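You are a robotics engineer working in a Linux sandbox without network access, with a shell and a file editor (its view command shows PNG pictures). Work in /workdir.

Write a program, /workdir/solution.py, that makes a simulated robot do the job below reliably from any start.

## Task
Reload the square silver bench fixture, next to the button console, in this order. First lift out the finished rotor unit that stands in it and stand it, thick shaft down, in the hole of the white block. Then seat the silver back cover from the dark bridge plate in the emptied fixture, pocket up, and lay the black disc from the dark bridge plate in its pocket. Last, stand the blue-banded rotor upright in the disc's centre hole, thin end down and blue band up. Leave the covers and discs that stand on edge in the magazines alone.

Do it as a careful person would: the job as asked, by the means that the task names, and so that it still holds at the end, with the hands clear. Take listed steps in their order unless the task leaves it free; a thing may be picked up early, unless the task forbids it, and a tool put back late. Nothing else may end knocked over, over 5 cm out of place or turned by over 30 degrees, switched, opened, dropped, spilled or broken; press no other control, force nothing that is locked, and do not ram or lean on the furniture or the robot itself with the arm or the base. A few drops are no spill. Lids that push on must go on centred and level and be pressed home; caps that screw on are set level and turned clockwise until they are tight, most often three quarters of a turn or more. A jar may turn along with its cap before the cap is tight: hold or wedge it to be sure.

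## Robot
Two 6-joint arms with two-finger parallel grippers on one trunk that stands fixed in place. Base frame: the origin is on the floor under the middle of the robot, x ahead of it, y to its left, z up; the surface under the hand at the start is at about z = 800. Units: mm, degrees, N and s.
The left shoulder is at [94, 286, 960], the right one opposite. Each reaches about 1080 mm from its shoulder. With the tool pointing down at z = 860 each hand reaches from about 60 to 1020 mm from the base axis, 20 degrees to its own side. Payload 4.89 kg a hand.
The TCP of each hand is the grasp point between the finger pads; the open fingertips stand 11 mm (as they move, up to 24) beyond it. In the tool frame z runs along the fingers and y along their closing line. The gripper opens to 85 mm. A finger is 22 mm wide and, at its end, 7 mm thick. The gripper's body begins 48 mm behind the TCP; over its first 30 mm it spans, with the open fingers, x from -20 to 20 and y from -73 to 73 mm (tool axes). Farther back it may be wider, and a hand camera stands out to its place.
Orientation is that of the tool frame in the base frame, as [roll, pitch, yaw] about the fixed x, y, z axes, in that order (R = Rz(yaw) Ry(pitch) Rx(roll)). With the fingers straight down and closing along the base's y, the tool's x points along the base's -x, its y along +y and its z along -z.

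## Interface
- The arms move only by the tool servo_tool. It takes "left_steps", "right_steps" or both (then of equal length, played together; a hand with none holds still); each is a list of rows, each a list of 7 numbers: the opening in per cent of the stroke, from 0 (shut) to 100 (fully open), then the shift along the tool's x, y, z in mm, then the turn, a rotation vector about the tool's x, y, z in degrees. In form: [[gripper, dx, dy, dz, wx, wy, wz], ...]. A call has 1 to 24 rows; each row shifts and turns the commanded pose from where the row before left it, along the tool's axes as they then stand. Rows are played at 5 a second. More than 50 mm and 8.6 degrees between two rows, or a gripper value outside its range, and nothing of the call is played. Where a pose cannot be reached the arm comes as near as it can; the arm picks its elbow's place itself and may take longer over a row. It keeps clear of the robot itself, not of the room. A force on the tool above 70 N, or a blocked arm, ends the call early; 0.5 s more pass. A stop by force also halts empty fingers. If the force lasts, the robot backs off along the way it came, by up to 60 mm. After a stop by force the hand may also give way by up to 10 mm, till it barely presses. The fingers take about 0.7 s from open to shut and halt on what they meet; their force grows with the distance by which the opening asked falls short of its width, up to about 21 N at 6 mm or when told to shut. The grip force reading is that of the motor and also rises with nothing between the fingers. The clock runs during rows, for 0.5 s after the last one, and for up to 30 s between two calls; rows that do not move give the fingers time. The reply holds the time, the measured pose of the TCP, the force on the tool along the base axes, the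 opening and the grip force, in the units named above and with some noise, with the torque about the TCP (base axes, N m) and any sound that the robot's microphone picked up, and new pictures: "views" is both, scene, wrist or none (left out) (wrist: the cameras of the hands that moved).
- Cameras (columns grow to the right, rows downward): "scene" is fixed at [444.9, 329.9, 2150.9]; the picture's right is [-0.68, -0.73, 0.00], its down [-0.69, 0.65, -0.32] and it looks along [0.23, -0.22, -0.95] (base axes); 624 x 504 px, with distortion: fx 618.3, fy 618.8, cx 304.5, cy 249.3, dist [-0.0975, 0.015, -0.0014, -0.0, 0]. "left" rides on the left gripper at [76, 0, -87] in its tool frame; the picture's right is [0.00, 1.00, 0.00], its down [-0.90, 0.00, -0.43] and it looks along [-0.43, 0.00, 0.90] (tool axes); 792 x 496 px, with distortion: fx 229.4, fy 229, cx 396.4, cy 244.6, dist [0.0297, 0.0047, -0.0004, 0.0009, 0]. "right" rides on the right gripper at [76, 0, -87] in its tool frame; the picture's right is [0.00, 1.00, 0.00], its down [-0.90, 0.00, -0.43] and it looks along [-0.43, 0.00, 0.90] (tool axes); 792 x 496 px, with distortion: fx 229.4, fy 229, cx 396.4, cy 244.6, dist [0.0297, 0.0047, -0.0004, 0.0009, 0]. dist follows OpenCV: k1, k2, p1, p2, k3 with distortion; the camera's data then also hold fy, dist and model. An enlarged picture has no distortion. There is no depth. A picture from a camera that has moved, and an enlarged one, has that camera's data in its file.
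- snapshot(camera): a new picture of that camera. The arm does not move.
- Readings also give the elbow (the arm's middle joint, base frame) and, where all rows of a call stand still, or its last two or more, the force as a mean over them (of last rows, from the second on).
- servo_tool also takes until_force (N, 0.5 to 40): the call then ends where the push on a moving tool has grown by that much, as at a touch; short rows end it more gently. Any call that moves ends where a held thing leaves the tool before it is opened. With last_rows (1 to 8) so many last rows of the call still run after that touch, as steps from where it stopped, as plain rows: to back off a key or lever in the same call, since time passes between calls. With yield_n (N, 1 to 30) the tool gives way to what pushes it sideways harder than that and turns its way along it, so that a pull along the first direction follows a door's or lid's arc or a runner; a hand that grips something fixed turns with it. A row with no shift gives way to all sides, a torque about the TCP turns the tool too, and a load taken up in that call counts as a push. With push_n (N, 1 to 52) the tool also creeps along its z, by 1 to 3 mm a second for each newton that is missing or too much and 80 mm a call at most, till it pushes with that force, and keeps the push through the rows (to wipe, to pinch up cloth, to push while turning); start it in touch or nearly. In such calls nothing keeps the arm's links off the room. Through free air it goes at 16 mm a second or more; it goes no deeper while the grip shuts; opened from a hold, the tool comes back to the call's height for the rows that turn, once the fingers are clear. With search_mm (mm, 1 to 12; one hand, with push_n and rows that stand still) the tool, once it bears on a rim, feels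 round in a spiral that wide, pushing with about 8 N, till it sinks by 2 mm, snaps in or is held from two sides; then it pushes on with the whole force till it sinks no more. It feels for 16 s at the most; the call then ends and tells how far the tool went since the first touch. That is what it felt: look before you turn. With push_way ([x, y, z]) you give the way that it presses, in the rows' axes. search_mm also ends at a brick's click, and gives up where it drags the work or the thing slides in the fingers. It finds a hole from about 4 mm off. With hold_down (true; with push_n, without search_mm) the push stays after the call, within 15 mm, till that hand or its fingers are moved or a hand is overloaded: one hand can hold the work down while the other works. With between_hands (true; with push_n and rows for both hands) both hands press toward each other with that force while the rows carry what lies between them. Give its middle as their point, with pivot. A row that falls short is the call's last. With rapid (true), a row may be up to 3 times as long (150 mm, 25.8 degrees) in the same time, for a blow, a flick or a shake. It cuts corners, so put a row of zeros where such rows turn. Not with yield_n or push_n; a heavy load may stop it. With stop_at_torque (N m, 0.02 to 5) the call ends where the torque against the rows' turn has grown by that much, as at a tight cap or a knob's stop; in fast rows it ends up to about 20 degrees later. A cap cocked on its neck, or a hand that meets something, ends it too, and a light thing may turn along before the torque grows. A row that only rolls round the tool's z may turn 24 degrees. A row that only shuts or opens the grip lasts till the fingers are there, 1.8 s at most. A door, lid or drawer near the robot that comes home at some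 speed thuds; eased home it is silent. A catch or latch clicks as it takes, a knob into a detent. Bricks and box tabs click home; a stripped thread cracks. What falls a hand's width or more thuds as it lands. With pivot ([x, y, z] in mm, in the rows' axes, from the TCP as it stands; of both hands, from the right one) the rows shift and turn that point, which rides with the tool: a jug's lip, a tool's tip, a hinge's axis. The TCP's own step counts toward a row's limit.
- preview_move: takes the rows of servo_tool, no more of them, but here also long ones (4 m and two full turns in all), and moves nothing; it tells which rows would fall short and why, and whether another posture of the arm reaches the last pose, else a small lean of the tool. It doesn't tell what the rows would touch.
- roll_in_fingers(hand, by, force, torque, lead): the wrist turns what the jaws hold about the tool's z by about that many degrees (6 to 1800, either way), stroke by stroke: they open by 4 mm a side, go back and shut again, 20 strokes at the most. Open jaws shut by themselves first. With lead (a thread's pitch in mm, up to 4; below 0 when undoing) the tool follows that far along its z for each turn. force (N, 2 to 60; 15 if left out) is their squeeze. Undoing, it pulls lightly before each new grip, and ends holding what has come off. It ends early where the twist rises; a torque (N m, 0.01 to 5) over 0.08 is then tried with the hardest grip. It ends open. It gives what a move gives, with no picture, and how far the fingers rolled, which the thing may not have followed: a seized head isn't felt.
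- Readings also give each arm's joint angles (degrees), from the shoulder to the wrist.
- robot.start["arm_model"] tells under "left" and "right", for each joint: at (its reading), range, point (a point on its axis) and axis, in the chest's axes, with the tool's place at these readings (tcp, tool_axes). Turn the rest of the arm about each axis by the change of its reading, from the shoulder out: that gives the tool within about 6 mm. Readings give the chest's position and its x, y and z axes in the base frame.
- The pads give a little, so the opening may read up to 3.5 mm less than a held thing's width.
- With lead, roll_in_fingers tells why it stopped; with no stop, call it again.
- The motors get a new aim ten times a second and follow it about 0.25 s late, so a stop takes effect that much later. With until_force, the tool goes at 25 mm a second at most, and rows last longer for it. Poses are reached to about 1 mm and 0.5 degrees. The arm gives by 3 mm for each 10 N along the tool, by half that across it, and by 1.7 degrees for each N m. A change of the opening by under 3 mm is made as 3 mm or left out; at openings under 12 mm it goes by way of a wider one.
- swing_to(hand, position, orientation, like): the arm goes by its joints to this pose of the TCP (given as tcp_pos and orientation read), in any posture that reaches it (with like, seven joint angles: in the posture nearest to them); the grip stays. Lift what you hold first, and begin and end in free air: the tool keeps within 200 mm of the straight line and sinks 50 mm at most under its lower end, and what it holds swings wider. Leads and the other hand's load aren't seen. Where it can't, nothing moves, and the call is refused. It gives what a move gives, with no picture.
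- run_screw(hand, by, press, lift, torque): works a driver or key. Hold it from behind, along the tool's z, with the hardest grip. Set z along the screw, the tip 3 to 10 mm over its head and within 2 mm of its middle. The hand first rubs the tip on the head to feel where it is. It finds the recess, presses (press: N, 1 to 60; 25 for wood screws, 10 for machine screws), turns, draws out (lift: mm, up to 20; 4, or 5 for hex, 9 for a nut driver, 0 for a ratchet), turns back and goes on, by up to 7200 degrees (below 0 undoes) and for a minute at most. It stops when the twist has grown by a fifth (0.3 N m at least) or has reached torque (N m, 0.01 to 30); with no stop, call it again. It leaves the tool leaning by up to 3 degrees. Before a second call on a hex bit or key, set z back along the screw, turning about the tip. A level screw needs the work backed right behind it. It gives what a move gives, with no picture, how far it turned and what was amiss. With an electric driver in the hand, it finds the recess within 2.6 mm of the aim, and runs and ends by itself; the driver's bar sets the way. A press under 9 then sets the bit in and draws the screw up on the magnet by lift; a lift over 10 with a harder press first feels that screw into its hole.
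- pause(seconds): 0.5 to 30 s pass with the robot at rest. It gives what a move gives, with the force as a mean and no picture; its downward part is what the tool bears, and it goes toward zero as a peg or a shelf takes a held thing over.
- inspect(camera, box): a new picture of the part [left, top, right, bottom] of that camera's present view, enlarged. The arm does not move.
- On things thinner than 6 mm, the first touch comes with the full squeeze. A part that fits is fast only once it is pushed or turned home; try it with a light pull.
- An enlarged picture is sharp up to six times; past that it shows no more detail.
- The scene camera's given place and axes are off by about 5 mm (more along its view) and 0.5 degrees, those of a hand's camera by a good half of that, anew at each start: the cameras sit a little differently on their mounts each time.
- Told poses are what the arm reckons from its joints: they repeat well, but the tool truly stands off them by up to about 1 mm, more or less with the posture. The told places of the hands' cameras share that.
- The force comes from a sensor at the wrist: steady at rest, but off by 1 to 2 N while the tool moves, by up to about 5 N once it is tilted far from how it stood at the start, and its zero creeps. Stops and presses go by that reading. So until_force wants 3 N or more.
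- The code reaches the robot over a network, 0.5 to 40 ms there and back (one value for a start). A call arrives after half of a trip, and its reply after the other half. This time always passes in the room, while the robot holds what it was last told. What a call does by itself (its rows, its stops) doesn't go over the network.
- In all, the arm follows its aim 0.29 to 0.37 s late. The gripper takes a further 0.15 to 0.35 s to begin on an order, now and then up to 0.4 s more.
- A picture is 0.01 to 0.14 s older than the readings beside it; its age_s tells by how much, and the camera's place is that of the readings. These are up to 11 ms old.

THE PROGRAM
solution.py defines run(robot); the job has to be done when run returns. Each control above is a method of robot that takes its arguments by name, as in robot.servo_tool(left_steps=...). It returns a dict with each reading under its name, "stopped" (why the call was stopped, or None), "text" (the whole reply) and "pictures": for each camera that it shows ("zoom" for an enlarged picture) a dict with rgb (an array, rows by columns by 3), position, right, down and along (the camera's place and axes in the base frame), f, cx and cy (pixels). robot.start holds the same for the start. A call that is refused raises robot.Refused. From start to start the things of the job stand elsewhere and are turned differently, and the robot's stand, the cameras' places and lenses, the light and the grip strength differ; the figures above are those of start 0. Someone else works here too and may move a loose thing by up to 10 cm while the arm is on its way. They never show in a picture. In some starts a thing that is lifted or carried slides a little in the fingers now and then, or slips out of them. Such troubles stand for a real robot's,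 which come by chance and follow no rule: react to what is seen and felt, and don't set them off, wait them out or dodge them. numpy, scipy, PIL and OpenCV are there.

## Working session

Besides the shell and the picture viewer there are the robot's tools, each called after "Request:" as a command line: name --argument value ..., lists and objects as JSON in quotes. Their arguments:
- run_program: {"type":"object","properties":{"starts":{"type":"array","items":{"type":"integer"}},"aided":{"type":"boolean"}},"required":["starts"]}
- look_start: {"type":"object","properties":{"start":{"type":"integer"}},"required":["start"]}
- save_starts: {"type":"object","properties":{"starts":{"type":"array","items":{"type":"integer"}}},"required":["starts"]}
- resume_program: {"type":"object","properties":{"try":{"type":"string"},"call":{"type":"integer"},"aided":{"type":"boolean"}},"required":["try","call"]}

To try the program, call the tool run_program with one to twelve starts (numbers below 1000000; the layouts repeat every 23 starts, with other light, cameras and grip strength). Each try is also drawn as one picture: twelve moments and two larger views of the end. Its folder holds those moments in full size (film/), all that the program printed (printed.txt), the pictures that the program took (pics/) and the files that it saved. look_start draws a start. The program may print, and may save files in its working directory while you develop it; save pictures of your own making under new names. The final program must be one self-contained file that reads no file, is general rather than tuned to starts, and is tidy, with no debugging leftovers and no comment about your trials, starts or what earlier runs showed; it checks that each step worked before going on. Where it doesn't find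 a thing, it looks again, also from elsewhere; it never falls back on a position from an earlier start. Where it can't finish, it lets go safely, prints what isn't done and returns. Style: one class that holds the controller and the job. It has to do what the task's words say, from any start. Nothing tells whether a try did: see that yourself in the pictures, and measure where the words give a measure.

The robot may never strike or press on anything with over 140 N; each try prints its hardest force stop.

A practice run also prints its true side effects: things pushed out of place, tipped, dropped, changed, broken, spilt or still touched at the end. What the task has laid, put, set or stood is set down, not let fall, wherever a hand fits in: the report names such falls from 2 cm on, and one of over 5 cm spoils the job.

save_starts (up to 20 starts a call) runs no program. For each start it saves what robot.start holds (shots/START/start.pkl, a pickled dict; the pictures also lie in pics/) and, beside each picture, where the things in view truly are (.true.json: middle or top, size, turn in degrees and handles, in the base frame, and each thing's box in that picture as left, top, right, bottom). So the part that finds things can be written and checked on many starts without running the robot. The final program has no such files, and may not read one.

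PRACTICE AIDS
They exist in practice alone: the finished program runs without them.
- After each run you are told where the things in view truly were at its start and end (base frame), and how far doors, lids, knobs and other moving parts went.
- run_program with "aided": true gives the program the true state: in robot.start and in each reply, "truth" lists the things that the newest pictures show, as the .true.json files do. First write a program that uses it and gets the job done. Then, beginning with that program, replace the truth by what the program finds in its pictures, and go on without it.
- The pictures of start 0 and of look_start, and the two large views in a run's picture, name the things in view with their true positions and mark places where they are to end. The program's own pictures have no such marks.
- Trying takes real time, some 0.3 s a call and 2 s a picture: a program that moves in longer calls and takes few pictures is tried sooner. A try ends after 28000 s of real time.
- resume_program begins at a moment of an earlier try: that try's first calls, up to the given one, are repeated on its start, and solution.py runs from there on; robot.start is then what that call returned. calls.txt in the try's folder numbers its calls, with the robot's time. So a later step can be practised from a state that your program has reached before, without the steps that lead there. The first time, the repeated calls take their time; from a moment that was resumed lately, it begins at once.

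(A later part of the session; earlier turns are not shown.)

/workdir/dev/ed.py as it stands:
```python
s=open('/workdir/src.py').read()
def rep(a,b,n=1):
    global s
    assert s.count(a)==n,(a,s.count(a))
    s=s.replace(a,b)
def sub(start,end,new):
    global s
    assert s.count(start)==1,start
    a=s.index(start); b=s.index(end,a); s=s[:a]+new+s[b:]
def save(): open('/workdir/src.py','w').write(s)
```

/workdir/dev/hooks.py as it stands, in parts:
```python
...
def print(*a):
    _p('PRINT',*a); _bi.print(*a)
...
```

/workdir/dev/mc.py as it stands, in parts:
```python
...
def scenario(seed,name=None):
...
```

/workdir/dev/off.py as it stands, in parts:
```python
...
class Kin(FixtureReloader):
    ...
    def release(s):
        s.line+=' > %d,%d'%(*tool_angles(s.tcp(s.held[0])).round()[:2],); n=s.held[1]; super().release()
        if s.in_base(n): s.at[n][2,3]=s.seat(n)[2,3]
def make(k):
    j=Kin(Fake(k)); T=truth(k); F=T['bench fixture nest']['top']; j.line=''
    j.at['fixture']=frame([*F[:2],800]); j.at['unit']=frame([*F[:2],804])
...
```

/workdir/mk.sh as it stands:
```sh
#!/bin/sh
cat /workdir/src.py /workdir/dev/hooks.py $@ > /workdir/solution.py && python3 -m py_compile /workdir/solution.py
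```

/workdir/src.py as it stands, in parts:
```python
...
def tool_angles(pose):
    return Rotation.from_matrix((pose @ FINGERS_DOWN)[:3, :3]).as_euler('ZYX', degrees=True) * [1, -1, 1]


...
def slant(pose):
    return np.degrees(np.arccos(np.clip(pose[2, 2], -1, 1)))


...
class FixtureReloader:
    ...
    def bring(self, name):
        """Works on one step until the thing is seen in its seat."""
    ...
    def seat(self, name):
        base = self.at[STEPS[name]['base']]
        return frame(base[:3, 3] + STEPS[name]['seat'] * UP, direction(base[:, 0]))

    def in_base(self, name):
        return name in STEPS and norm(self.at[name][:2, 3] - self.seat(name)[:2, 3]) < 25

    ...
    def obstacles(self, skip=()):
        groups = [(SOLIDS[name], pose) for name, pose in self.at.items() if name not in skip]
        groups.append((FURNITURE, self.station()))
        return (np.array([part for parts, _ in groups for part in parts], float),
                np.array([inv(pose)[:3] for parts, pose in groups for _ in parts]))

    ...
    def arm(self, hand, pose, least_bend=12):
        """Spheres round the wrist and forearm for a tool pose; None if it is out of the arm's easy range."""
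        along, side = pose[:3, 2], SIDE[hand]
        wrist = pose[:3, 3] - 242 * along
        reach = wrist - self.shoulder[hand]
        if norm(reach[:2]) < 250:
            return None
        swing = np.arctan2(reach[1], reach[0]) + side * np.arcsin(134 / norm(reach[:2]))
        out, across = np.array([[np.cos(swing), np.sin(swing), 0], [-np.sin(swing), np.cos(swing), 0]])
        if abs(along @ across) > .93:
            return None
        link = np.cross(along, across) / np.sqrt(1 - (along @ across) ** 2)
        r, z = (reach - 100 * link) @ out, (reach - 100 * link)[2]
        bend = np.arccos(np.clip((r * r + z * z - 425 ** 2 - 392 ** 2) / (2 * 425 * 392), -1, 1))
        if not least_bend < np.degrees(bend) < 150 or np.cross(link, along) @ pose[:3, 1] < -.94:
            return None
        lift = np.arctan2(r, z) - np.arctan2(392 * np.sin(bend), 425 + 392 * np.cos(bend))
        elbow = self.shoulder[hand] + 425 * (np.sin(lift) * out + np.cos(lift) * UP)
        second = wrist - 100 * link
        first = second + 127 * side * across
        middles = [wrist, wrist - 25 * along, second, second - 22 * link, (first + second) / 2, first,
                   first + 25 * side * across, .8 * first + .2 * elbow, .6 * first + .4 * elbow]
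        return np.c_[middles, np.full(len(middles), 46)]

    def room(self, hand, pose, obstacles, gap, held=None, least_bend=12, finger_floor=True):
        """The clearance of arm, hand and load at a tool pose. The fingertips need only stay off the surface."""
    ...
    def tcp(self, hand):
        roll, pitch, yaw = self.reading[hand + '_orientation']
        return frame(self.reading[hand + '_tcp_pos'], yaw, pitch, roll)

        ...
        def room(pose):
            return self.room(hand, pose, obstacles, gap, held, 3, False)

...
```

```bash
cd /workdir/dev; export OMP_NUM_THREADS=1; python3 - <<'E'
s=open('off.py').read()
s=s.replace("        if s.in_base(n): s.at[n][2,3]=s.seat(n)[2,3]\n","        if s.in_base(n): s.at[n][2,3]=s.seat(n)[2,3]\n        elif n=='unit' and slant(s.at[n])>45: s.at[n][2,3]=809\n")
open('off.py','w').write(s)
E
(N=0 python3 mc.py 0 30 unit > /tmp/a.txt &  N=0 python3 mc.py 30 60 unit > /tmp/b.txt; wait); cut -c1-220 /tmp/a.txt /tmp/b.txt
```

```text
0 19 unit True F [550. 125.] rel [ 441. -485.] az -151 d 8  | unit r 31,-3,-12 > 90,-3 | REAR l -90,-32,0 | unit r -1,65,0 > 5,65 [] 3s
1 10 unit True F [550. 125.] rel [116.  91.] az -99 d 9  | REAR l -99,-32,0 | unit r 19,65,0 > 23,65 [] 1s
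2 19 unit True F [550. 125.] rel [ 345. -304.] az -115 d 15  | unit r 66,-11,-24 > 90,-11 | REAR l -90,-32,0 | unit r 96,65,0 > 65,65 [] 3s
3 18 unit True F [550. 125.] rel [ 324. -380.] az -167 d 9  | unit r 13,-11,0 > 90,-11 | REAR l -90,-32,0 | unit r -12,65,0 > -10,65 [] 3s
4 16 unit True F [550. 125.] rel [ 228. -161.] az 133 d 37  | unit l -47,-3,0 > 90,-80 | unit r 15,65,0 > 16,65 [] 4s
5 15 unit True F [550. 125.] rel [143. -71.] az -169 d 4  | unit l 11,-11,0 > 90,-88 | unit l -12,65,0 > -59,65 [] 3s
6 10 unit True F [550. 125.] rel [141. -74.] az -115 d 3  | unit l 65,-11,0 > 90,-88 | unit r 15,65,0 > 23,65 [] 3s
7 21 unit True F [550. 225.] rel [113. -14.] az 90 d 16  | REAR l 90,-32,0 | unit l -134,65,0 > -54,65 [] 1s
8 16 unit True F [550. 125.] rel [-86.  80.] az 172 d 5  | REAR r 172,-52,0 | unit r 21,65,0 > 16,65 [] 1s
9 9 unit True F [600.  75.] rel [ 260. -200.] az -146 d 22  | unit r 34,-3,0 > 90,-3 | REAR l -90,-22,0 | unit r -13,65,0 > -54,65 [] 3s
10 17 unit True F [600. 125.] rel [ 346. -472.] az -49 d 3  | unit r -52,27,13 > 0,27 | REAR l 0,-12,0 | unit r -7,65,0 > -2,65 [] 3s
11 3 unit True F [550. 125.] rel [ 192. -225.] az 25 d 50  | REAR r 25,-12,0 | unit r 111,70,0 > 90,70 [] 1s
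12 14 unit True F [550. 125.] rel [111. 146.] az -92 d 16  | REAR l -92,-42,0 | unit r 18,65,0 > 36,65 [] 0s
13 20 unit True F [550. 125.] rel [95. 80.] az 164 d 1  | unit l -15,-11,-24 > 90,-88 | unit r 9,65,0 > 3,65 [] 4s
14 3 unit True F [550. 125.] rel [ 226. -165.] az 55 d 49  | REAR l 55,-42,0 | unit r 77,65,0 > 75,65 [] 1s
15 21 unit True F [550. 225.] rel [47. 73.] az -9 d 2  | REAR l -9,-42,0 | unit r 28,65,0 > 21,65 [] 0s
16 12 unit True F [600. 125.] rel [103.  78.] az -45 d 21  | REAR l -45,-22,0 | unit r 1,65,0 > 20,65 [] 0s
17 17 unit False F [600. 125.] rel [ 451. -308.] az 162 d 24  | DRAG | DRAG | DRAG | DRAG | DRAG | DRAG | DRAG | DRAG | DRAG | DRAG | DRAG | DRAG [('unit: no hand can get at it; trying again', 12), ("LookupError('the uni
18 20 unit True F [550. 125.] rel [379. -72.] az -95 d 14  | unit l 85,-11,-12 > 90,-88 | unit r 4,65,0 > 3,65 [] 5s
19 13 unit True F [550.  25.] rel [30. 83.] az -23 d 9  | REAR l -23,-32,0 | unit r 48,65,0 > 50,65 [] 1s
20 20 unit True F [550. 125.] rel [ 273. -103.] az 168 d 49  | unit l -12,-3,0 > 90,-80 | unit r 2,65,0 > 3,65 [] 4s
21 6 unit True F [550.  25.] rel [ 212. -176.] az -86 d 64  | REAR r -86,-52,0 | unit r 83,65,0 > 65,65 [] 1s
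22 17 unit True F [600. 125.] rel [ 396. -319.] az -4 d 1  | unit r -4,43,0 > 0,43 | REAR l 0,-12,0 | unit r -11,65,0 > -2,65 [] 5s
23 0 unit True F [550. 125.] rel [ 213. -197.] az -54 d 29  | REAR r -54,-12,0 | unit l -77,65,0 > -51,65 [] 1s
24 8 unit True F [550. 125.] rel [ 265. -239.] az -45 d 38  | unit l 134,-11,12 > 90,-88 | unit r 14,65,0 > 20,65 [] 5s
25 11 unit True F [600. 125.] rel [ 307. -319.] az 154 d 7  | unit r -26,-3,0 > 90,-3 | REAR l -90,-32,0 | unit r -1,65,0 > 19,65 [] 4s
26 19 unit True F [550. 125.] rel [ 408. -308.] az 58 d 8  | unit r 60,18,-25 > 45,19 | REAR l 45,-42,0 | unit r 101,65,0 > 65,65 [] 5s
27 0 unit True F [550. 125.] rel [ 210. -286.] az 126 d 12  | unit l -56,-3,12 > -90,-80 | unit l -12,65,0 > -51,65 [] 4s
28 15 unit True F [550. 125.] rel [154. -72.] az -173 d 9  | unit l 7,-11,0 > 90,-88 | unit l -6,65,0 > -59,65 [] 4s
29 21 unit True F [550. 225.] rel [ 195. -185.] az 142 d 44  | unit l -38,-11,0 > -90,-88 | unit l -47,65,0 > -39,65 [] 3s
[(('unit', False, True), 1), (('unit', True, False), 29)]
30 2 unit True F [550. 175.] rel [ 313. -293.] az -145 d 27  | unit l 36,-11,-24 > 90,-88 | unit r 20,65,0 > 22,65 [] 4s
31 12 unit True F [600. 125.] rel [ 478. -485.] az 109 d 14  | unit r -77,-5,35 > 90,-3 | REAR l -90,-32,0 | unit r -1,65,0 > -10,65 [] 3s
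32 20 unit True F [550. 125.] rel [ 224. -197.] az -12 d 22  | REAR r -12,-12,0 | unit r 94,65,0 > 63,65 [] 1s
33 20 unit True F [550. 125.] rel [ 408. -338.] az 75 d 24  | unit r 75,11,-24 > 45,11 | REAR l 45,-42,0 | unit r 99,65,0 > 63,65 [] 4s
34 1 unit True F [550.  25.] rel [71. 34.] az 122 d 3  | REAR r 122,-32,0 | unit r 95,65,0 > 57,65 [] 1s
35 2 unit True F [550. 175.] rel [ 354. -315.] az 59 d 6  | unit l -123,-11,36 > 90,-88 | unit r 15,65,0 > 22,65 [] 4s
36 8 unit True F [550. 125.] rel [ 415. -273.] az -167 d 27  | DRAG | unit l 17,-4,-23 > 90,-80 | unit r 5,65,0 > 5,65 [] 6s
37 3 unit True F [550. 125.] rel [ 204. -154.] az 119 d 64  | unit l -61,-11,0 > 90,-88 | unit r 6,65,0 > 45,65 [] 3s
38 5 unit False F [650. 225.] rel [ 348. -289.] az 128 d 4  | unit r 132,18,-37 > 45,19 | REAR l 45,-12,0 | unit r 113,70,0 [('unit: there is no clear way; trying again', 10), ("LookupError('the unit would not go in')", 
39 22 unit True F [550. 225.] rel [ 151. -146.] az -122 d 8  | unit l 58,-11,0 > 90,-88 | unit l 1,65,0 > -56,65 [] 4s
40 12 unit True F [600. 125.] rel [ 240. -209.] az 99 d 58  | unit l -83,-3,12 > 90,-80 | unit r 11,65,0 > 20,65 [] 4s
41 15 unit True F [550. 125.] rel [ 225. -157.] az -105 d 51  | unit l 75,-11,0 > 90,-88 | unit l -8,65,0 > -59,65 [] 3s
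42 2 unit True F [550. 175.] rel [ 154. -141.] az -60 d 41  | REAR r -60,-42,0 | unit r 105,65,0 > 82,65 [] 1s
43 11 unit False F [600. 125.] rel [ 440. -453.] az -153 d 22  | DRAG | DRAG | DRAG | DRAG | DRAG | DRAG | DRAG | DRAG | DRAG | DRAG | DRAG | DRAG [('unit: no hand can get at it; trying again', 12), ("LookupError('the un
44 15 unit True F [550. 125.] rel [ 454. -302.] az 98 d 16  | DRAG | unit r 101,18,-25 > 90,19 | REAR l 90,-42,0 | unit l -67,65,0 > -59,65 [] 9s
45 21 unit True F [550. 225.] rel [ 181. -188.] az -58 d 65  | REAR r -58,-42,0 | unit l -84,65,0 > -54,65 [] 2s
46 11 unit True F [600. 125.] rel [ 364. -441.] az 117 d 16  | unit r -67,-4,23 > 90,-3 | REAR l -90,-32,0 | unit r -4,65,0 > 19,65 [] 7s
47 2 unit True F [550. 175.] rel [ 290. -100.] az 112 d 14  | unit l -68,-11,0 > 90,-88 | unit r 16,65,0 > 22,65 [] 5s
48 2 unit True F [550. 175.] rel [ 251. -130.] az 31 d 48  | unit l -149,-11,0 > 90,-88 | unit r 12,65,0 > 22,65 [] 6s
49 0 unit True F [550. 125.] rel [ 333. -424.] az -135 d 7  | unit r 45,-11,0 > 90,-11 | REAR l -90,-32,0 | unit l -37,65,0 > -51,65 [] 3s
50 17 unit True F [600. 125.] rel [188.   3.] az -25 d 11  | unit l -25,11,0 > -45,11 | REAR l -45,-22,0 | unit r 25,65,0 > 28,65 [] 3s
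51 8 unit True F [550. 125.] rel [ 198. -116.] az -70 d 61  | REAR l -70,-12,0 | unit r 93,65,0 > 65,65 [] 1s
52 22 unit True F [550. 225.] rel [ 161. -211.] az 143 d 10  | unit l -37,-11,0 > -90,-88 | unit l -42,65,0 > -56,65 [] 3s
53 17 unit True F [600. 125.] rel [ 280. -302.] az -37 d 61  | unit r -37,27,0 > 0,27 | REAR l 0,-12,0 | unit r -7,65,0 > -2,65 [] 4s
54 7 unit True F [550.  75.] rel [ 227. -259.] az 32 d 32  | REAR r 32,-12,0 | unit r 89,65,0 > 75,65 [] 1s
55 22 unit True F [550. 225.] rel [ -98. -100.] az 102 d 6  | REAR r 102,-32,0 | unit l 5,70,0 > -71,70 [] 1s
56 8 unit True F [550. 125.] rel [ 394. -261.] az 1 d 15  | unit r -1,19,12 > 0,19 | REAR l 0,-22,0 | unit r 101,65,0 > 65,65 [] 4s
57 1 unit True F [550.  25.] rel [176. -27.] az -73 d 80  | REAR l -73,-12,0 | unit r 95,65,0 > 57,65 [] 0s
58 11 unit True F [600. 125.] rel [ 105. -129.] az -56 d 3  | REAR r -56,-42,0 | unit r 119,65,0 > 49,65 [] 0s
59 18 unit True F [550. 125.] rel [127.  68.] az -1 d 4  | REAR l -1,-32,0 | unit r -18,65,0 > -10,65 [] 1s
[(('unit', False, False), 1), (('unit', False, True), 1), (('unit', True, False), 26), (('unit', True, True), 2)]
```

```bash
cd /workdir/dev; export OMP_NUM_THREADS=1; cat > t2.py <<'E'
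from mc import *
import traceback
j,k,name,d=scenario(38,'unit')
tr=j.travel
def travel(hand,goal):
    try: tr(hand,goal)
    except RuntimeError as e:
        print(hand,'from',j.tcp(hand)[:3,3],tool_angles(j.tcp(hand)),'to',goal[:3,3],tool_angles(goal),'rooms',[j.room(hand,p,j.obstacles(),40,j.held,3,False) for p in (j.tcp(hand),goal)],traceback.extract_stack()[-2].name); raise SystemExit
j.travel=travel; j.review=lambda n:None
print(j.at['block'][:3,3]); j.bring('unit')
E
python3 t2.py
```

```text
[1094. -232.  806.]
right from [751.6 101.  913.2] [112.7  70.   -0. ] to [1090.3 -234.   998.5] [28. 70. -0.] rooms [np.float64(23.69066941693211), np.float64(36.12215386712148)] insert
```

```bash
cd /workdir/dev; python3 - <<'E'
from ed import *
rep("if abs(along @ across) > .93:","if abs(along @ across) > .945:")
save()
E
export OMP_NUM_THREADS=1; N=0 python3 mc.py 38 39 unit; cd ..; ./mk.sh dev/exp3.py; tail -5 runs/017_start2/calls.txt; sed -n 270,280p runs/017_start2/calls.txt
```

```text
38 5 unit True F [650. 225.] rel [ 348. -289.] az 128 d 4  | unit r 132,18,-37 > 45,19 | REAR l 45,-12,0 | unit r 113,70,0 > 28,70 [] 9s
[(('unit', True, False), 1)]
563 787.1 s pause
564 790.2 s servo_tool
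565 792.5 s servo_tool
566 793.6 s servo_tool
567 795.5 s servo_tool
270 339.9 s servo_tool
271 341.3 s servo_tool
272 342.4 s servo_tool
273 344.3 s servo_tool
274 346.0 s servo_tool
275 346.9 s servo_tool
276 347.8 s servo_tool
277 347.8 s inspect
278 357.1 s servo_tool
279 358.0 s servo_tool
280 358.9 s servo_tool
```

Request:
resume_program --try "017_start2" --call 276 --aided true

```text
start 2: the program crashed; ended at 894 s after 241 calls; force stops 0; side effects: none; picture: runs/019_start2/film.png
truly, at the start (base frame, mm): pressed rotor unit middle [550.0, 175.0, 884.0], turned -90.0 degrees; unit stand well top [978.0, -204.0, 812.0], turned -158.0 degrees; back cover middle [944.0, 176.0, 818.0], turned -112.0 degrees; bench fixture nest top [550.0, 175.0, 820.0], turned -90.0 degrees; inertia disc middle [858.0, 345.0, 810.0], turned -119.0 degrees; back cover pocket top [944.0, 176.0, 819.0], turned -124.0 degrees; blue banded rotor middle [950.0, -20.0, 826.0], turned -90.0 degrees; inertia disc bore top [858.0, 345.0, 791.0], turned -131.0 degrees; back cover of the pressed unit middle [550.0, 175.0, 947.0], turned to 0.0 degrees (shut 0.0, open 360.0); red emergency stop middle [565.0, -205.0, 858.0], slid to 0.0 (shut 0.0, open 8.0); press power switch middle [526.0, -150.0, 844.0], turned to 90.0 degrees (shut 0.0, open 90.0); counter reset button middle [522.0, -100.0, 839.0], slid to -0.0 (shut 0.0, open 4.0); press button middle [522.0, -50.0, 839.0], slid to -0.0 (shut 0.0, open 4.0); back button middle [522.0, 0.0, 839.0], slid to -0.0 (shut 0.0, open 4.0); index button middle [522.0, 50.0, 839.0], slid to -0.0 (shut 0.0, open 4.0); green rack middle [545.0, -390.0, 811.0], turned -90.0 degrees
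truly, at the end (base frame, mm): pressed rotor unit middle [634.0, -5.0, 846.0], turned 34.0 degrees; unit stand well top [978.0, -204.0, 812.0], turned -158.0 degrees; back cover middle [550.0, 174.0, 832.0], turned -90.0 degrees; bench fixture nest top [550.0, 175.0, 820.0], turned -90.0 degrees; inertia disc middle [549.0, 175.0, 837.0], turned -119.0 degrees; back cover pocket top [550.0, 174.0, 833.0], turned -102.0 degrees; blue banded rotor middle [710.0, 355.0, 820.0], turned -90.0 degrees; inertia disc bore top [549.0, 175.0, 818.0], turned -131.0 degrees; green rack middle [545.0, -390.0, 811.0], turned -90.0 degrees; red reject tray middle [560.0, -610.0, 815.0], turned -90.0 degrees; grey rag middle [340.0, -661.0, 801.0], its own corners [[238.0, -586.0, 801.0], [239.0, -590.0, 803.0], [440.0, -590.0, 802.0], [439.0, -589.0, 801.0]], 52% lying open; red emergency stop middle [565.0, -205.0, 858.0], slid to 0.0 (shut 0.0, open 8.0); press power switch middle [526.0, -150.0, 844.0], turned to 90.0 degrees (shut 0.0, open 90.0); arbor press ram middle [610.0, -850.0, 1123.0], slid to 0.0 (shut 0.0, open 39.0); turntable middle [1252.0, 703.0, 1060.0], turned to -90.0 degrees (shut 0.0, open 360.0)
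truly, parts that move: back cover of the pressed unit turns from 0 (shut) to 360 (open) degrees: 0 at the start, -121.3 to 24 on the way, -121.3 at the end; red emergency stop slides from 0 (shut) to 8 (open) mm: 0 at the start, 0 to 0 on the way, 0 at the end; press power switch turns from 0 (shut) to 90 (open) degrees: 90 at the start, 90 to 90 on the way, 90 at the end; counter reset button slides from 0 (shut) to 4 (open) mm: -0 at the start, -0 to -0 on the way, -0 at the end; press button slides from 0 (shut) to 4 (open) mm: -0 at the start, -0 to -0 on the way, -0 at the end; back button slides from 0 (shut) to 4 (open) mm: -0 at the start, -0 to -0 on the way, -0 at the end; index button slides from 0 (shut) to 4 (open) mm: -0 at the start, -0 to -0 on the way, -0 at the end; arbor press ram slides from 0 (shut) to 39 (open) mm: 0 at the start, 0 to 0 on the way, 0 at the end
Traceback (most recent call last):
  File "solution.py", line 1346, in run
    try: Exp(_Spy(robot)).run()
         ~~~~~~~~~~~~~~~~~~~~^^
  File "solution.py", line 1336, in run
    s.bring('unit'); _p('EXP done 1')
    ~~~~~~~^^^^^^^^
  File "solution.py", line 273, in bring
    hand = self.survey(name)
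  File "solution.py", line 891, in survey
    raise LookupError(f'the {name} is nowhere to be seen')
LookupError: the unit is nowhere to be seen
```

```bash
cd /workdir; grep -v "search" runs/019_start2/log.txt | cut -c1-170 | head -70
```

```text
  [001] t350  pads 0.92 at [ 427.6  467.6 1092.3]  (0.3s)
  [002] t357  pads 0.93 at [ 424.5 -471.4 1092.8]  (0.3s)
  [003] t362 r:wide block 0.76 at [ 977.9 -204.2  805.8] err [-0.1 -0.2 -0.2] tilt 0.1/None (0.4s)
  [004] t366 r:wide unit 0.57 at [618.9 -59.7 806.3] err [ 0.5 -0.  -1.5] tilt 73.1/74 (1.6s)
MOVE unit t366
STAND UP left [-24.1  -9.  -42.4]
  [005] t378 l:exact unit 0.51 at [616.6 -59.5 807.6] err [-1.6  0.1 -0.8] tilt 73.6/74 (0.3s)
  [006] t398 l:wide unit 0.45 at [619.9 -73.6 797.5] err [ 0.6 -1.2 -2.5] tilt 1.7/9 (1.5s)
  [007] t401 l:wide unit 0.41 at [623.3 -80.  795. ] err [ 3.  -7.1 -5.1] tilt 2.3/9 (1.2s)
  [008] t401 l:wide unit 0.42 at [628.8 -81.  800.5] err [-0.9 -1.2 -0.9] tilt 10.4/9 (1.0s)
  [009] t420 r:wide block 0.75 at [ 978.3 -204.4  805.8] err [ 0.3 -0.5 -0.2] tilt 0.1/None (0.3s)
  [010] t430 r:wide unit 0.09 at [598.5 -52.3 810.3] err [-46.9 -38.2  43. ] tilt 10.5/62 (0.7s)
  [011] t430 r:wide unit 0.13 at [630.9 -27.1 822.9] err [-32.4 -38.6  49.4] tilt 24.9/62 (1.2s)
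  [012] t436 s:wide unit 0.32 at [566.1 155.1 803. ] err [-67.9 160.2  37. ] tilt 0.0/62 (0.5s)
  [013] t436 s:wide unit 0.38 at [567.5 157.2 803. ] err [-66.5 162.2  37. ] tilt 0.0/62 (0.5s)
  [014] t436 s:wide unit 0.38 at [567.5 157.2 803. ] err [-66.5 162.2  37. ] tilt 0.0/62 (0.5s)
  [015] t436 s:wide unit 0.40 at [567.6 157.1 803. ] err [-66.4 162.1  37. ] tilt 0.0/62 (0.5s)
  [016] t436 s:wide unit 0.16 at [ 563.3 -269.5  803. ] err [ -70.6 -264.3   37. ] tilt 0.1/62 (0.5s)
  [017] t450 l:wide unit 0.26 at [582.3 179.1 817.7] err [-51.3 184.5  51.7] tilt 0.4/62 (0.8s)
  [018] t450 l:wide unit 0.30 at [570.7 186.2 816.1] err [-50.2 186.7  48.9] tilt 10.0/62 (1.3s)
  [019] t456 l:wide unit 0.26 at [545.4 133.5 803.1] err [-87.3 138.7  37.1] tilt 1.0/62 (0.8s)
  [020] t456 l:wide unit 0.21 at [574.9 114.4 811.7] err [-60.4 134.   44.4] tilt 10.6/62 (1.6s)
  [021] t463 s:wide unit 0.35 at [552.9 173.7 803. ] err [-81.1 178.7  37. ] tilt 0.0/62 (0.6s)
  [022] t463 s:wide unit 0.32 at [566.3 155.1 803. ] err [-67.7 160.2  37. ] tilt 0.0/62 (0.5s)
  [023] t463 s:wide unit 0.18 at [ 573. -124.  803.] err [ -61. -119.   37.] tilt 0.0/62 (0.4s)
  [024] t463 s:wide unit 0.18 at [ 573.1 -121.1  803. ] err [ -60.9 -116.1   37. ] tilt 0.0/62 (0.4s)
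  [025] t463 s:wide unit 0.26 at [708.2 -20.1 862. ] err [ 1.2 12.4 34. ] tilt 77.0/62 (0.9s)
  [026] t478 l:wide unit 0.26 at [535.2 177.4 806. ] err [-98. 182.  40.] tilt 0.6/62 (0.7s)
  [027] t478 l:wide unit 0.21 at [519.8 180.6 811.8] err [-99.5 150.7  36.3] tilt 28.3/62 (1.4s)
  [028] t484 l:wide unit 0.21 at [603.8 127.1 814.3] err [-35.6 132.4  48.1] tilt 3.9/62 (0.7s)
  [029] t484 l:wide unit 0.25 at [569.7 184.6 816.6] err [-51.1 184.9  49.4] tilt 10.0/62 (1.3s)
  [030] t491 l:wide unit 0.21 at [574.5 -80.2 857.1] err [-68.1   2.6  28.1] tilt 77.8/62 (1.4s)
  [031] t491 l:wide unit 0.18 at [544.6 -63.1 893.7] err [-80.   21.3  45.3] tilt 91.8/62 (4.2s)
  [032] t491 l:wide unit 0.20 at [663.9   6.3 858.8] err [-42.6  38.7  32.6] tilt 75.6/62 (1.4s)
  [033] t491 l:wide unit 0.23 at [637.4 -16.6 836.9] err [-55.8  13.   38.8] tilt 53.2/62 (4.3s)
  [034] t491 l:wide unit 0.41 at [522.9  26.4 796.1] err [-111.8   32.1   30.1] tilt 0.8/62 (0.6s)
  [035] t491 l:wide unit 0.33 at [518.4  49.9 799.8] err [-111.9   42.4   32.8] tilt 9.4/62 (1.2s)
  [036] t491 l:wide unit 0.16 at [450.8  66.3 856. ] err [-109.3   43.8   23.8] tilt 80.0/62 (1.4s)
  [037] t491 l:wide unit 0.24 at [475.4  77.9 893.4] err [-92.1  42.6  28.4] tilt 103.7/62 (4.3s)
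  [038] t491 l:wide unit 0.39 at [515.8  40.2 799.7] err [-113.1   38.5   33.2] tilt 6.1/62 (0.6s)
  [039] t491 l:wide unit 0.45 at [495.5  40.5 798.8] err [-123.1   38.8   31. ] tilt 12.2/62 (1.1s)
  [040] t519 l:wide unit 0.22 at [487.4  46.1 793. ] err [-133.3   44.9   25.6] tilt 10.6/62 (0.6s)
  [041] t519 l:wide unit 0.23 at [501.2  34.1 809.3] err [-130.7   62.9   39.6] tilt 17.4/62 (1.1s)
  [042] t524 l:wide unit 0.26 at [547.1  27.3 796.5] err [-86.9  34.2  30.4] tilt 1.4/62 (0.6s)
  [043] t524 l:wide unit 0.28 at [540.1   6.1 793.3] err [-83.7  20.4  26.1] tilt 9.9/62 (1.1s)
  [044] t532 l:wide unit 0.20 at [696.5  -5.7 865.9] err [-13.4  17.6  37.3] tilt 77.4/62 (1.4s)
  [045] t532 l:wide unit 0.24 at [671.3  -4.5 870.5] err [-34.4  24.5  50.6] tilt 70.9/62 (4.4s)
  [046] t532 l:wide unit 0.23 at [673.2  -2.3 873.7] err [-34.9  24.9  47.9] tilt 75.4/62 (1.3s)
  [047] t532 l:wide unit 0.27 at [686.7 -20.4 831.4] err [-11.    9.4  26.9] tilt 58.7/62 (4.2s)
  [048] t532 l:wide unit 0.18 at [618.1  -3.4 830.8] err [-16.1   2.1  64.8] tilt 0.4/62 (0.6s)
  [049] t532 l:wide unit 0.25 at [597.9  33.3 804.1] err [-62.3  39.   33.7] tilt 19.2/62 (1.1s)
  [050] t532 l:wide unit 0.17 at [590.2 134.6 862.1] err [-50.8  62.5  36.1] tilt 75.5/62 (1.4s)
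  [051] t532 l:wide unit 0.20 at [591.3 127.2 864.2] err [-52.8  60.4  52. ] tilt 65.0/62 (4.7s)
  [052] t532 l:wide unit 0.23 at [645.9  64.6 805.5] err [ 7.5 72.6 39.3] tilt 3.8/62 (0.7s)
  [053] t532 l:wide unit 0.25 at [648.1  38.1 820.8] err [ 2.4 65.7 50.6] tilt 18.5/62 (1.2s)
  [054] t559 l:wide unit 0.25 at [645.2   3.2 854.8] err [-65.   24.6  27.1] tilt 76.8/62 (1.4s)
  [055] t559 l:wide unit 0.22 at [623.9 -22.7 851.5] err [-83.    0.4  32.9] tilt 69.9/62 (4.3s)
  [056] t559 l:wide unit 0.15 at [482.7 -10.4 857.7] err [-73.2  -4.8  28.9] tilt 77.6/62 (1.4s)
  [057] t559 l:wide unit 0.19 at [454.8   7.7 899.1] err [-101.5   16.2   34.5] tilt 103.5/62 (4.7s)
  [058] t559 l:wide unit 0.19 at [606.9 -24.6 877.8] err [-101.7    3.2   49.5] tilt 77.2/62 (1.4s)
  [059] t559 l:wide unit 0.20 at [617.1 -44.8 852.6] err [-86.3 -10.2  33.2] tilt 70.6/62 (4.4s)
  [060] t559 l:wide unit 0.23 at [635.3 -11.8 856.5] err [-67.7  30.   27.7] tilt 77.6/62 (1.5s)
  [061] t559 l:wide unit 0.29 at [629.6 -13.8 838.5] err [-61.   26.1  37. ] tilt 56.2/62 (4.7s)
  [062] t559 l:wide unit 0.23 at [625.5  30.3 842. ] err [-84.5  51.6  15.2] tilt 76.1/62 (1.6s)
  [063] t559 l:wide unit 0.25 at [583.5  66.7 823.9] err [-111.7   76.9   29.2] tilt 50.2/62 (5.1s)
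  [064] t600 r:wide unit 0.16 at [ 842.1 -263.4  827.8] err [ 208.9 -258.6   61.8] tilt 0.6/62 (0.6s)
  [065] t600 r:wide unit 0.25 at [ 841.6 -239.8  803. ] err [ 191.4 -239.9   35.1] tilt 12.3/62 (1.2s)
  [066] t600 r:wide unit 0.22 at [ 888.8 -199.1  826.3] err [ 252.6 -195.9   60.3] tilt 2.0/62 (0.6s)
  [067] t600 r:wide unit 0.15 at [ 893.3 -190.7  825.7] err [ 245.2 -196.9   57.7] tilt 13.0/62 (1.2s)
  [068] t600 r:wide unit 0.21 at [ 885.4 -197.9  827.7] err [ 249.5 -195.4   61.7] tilt 2.3/62 (0.6s)
```

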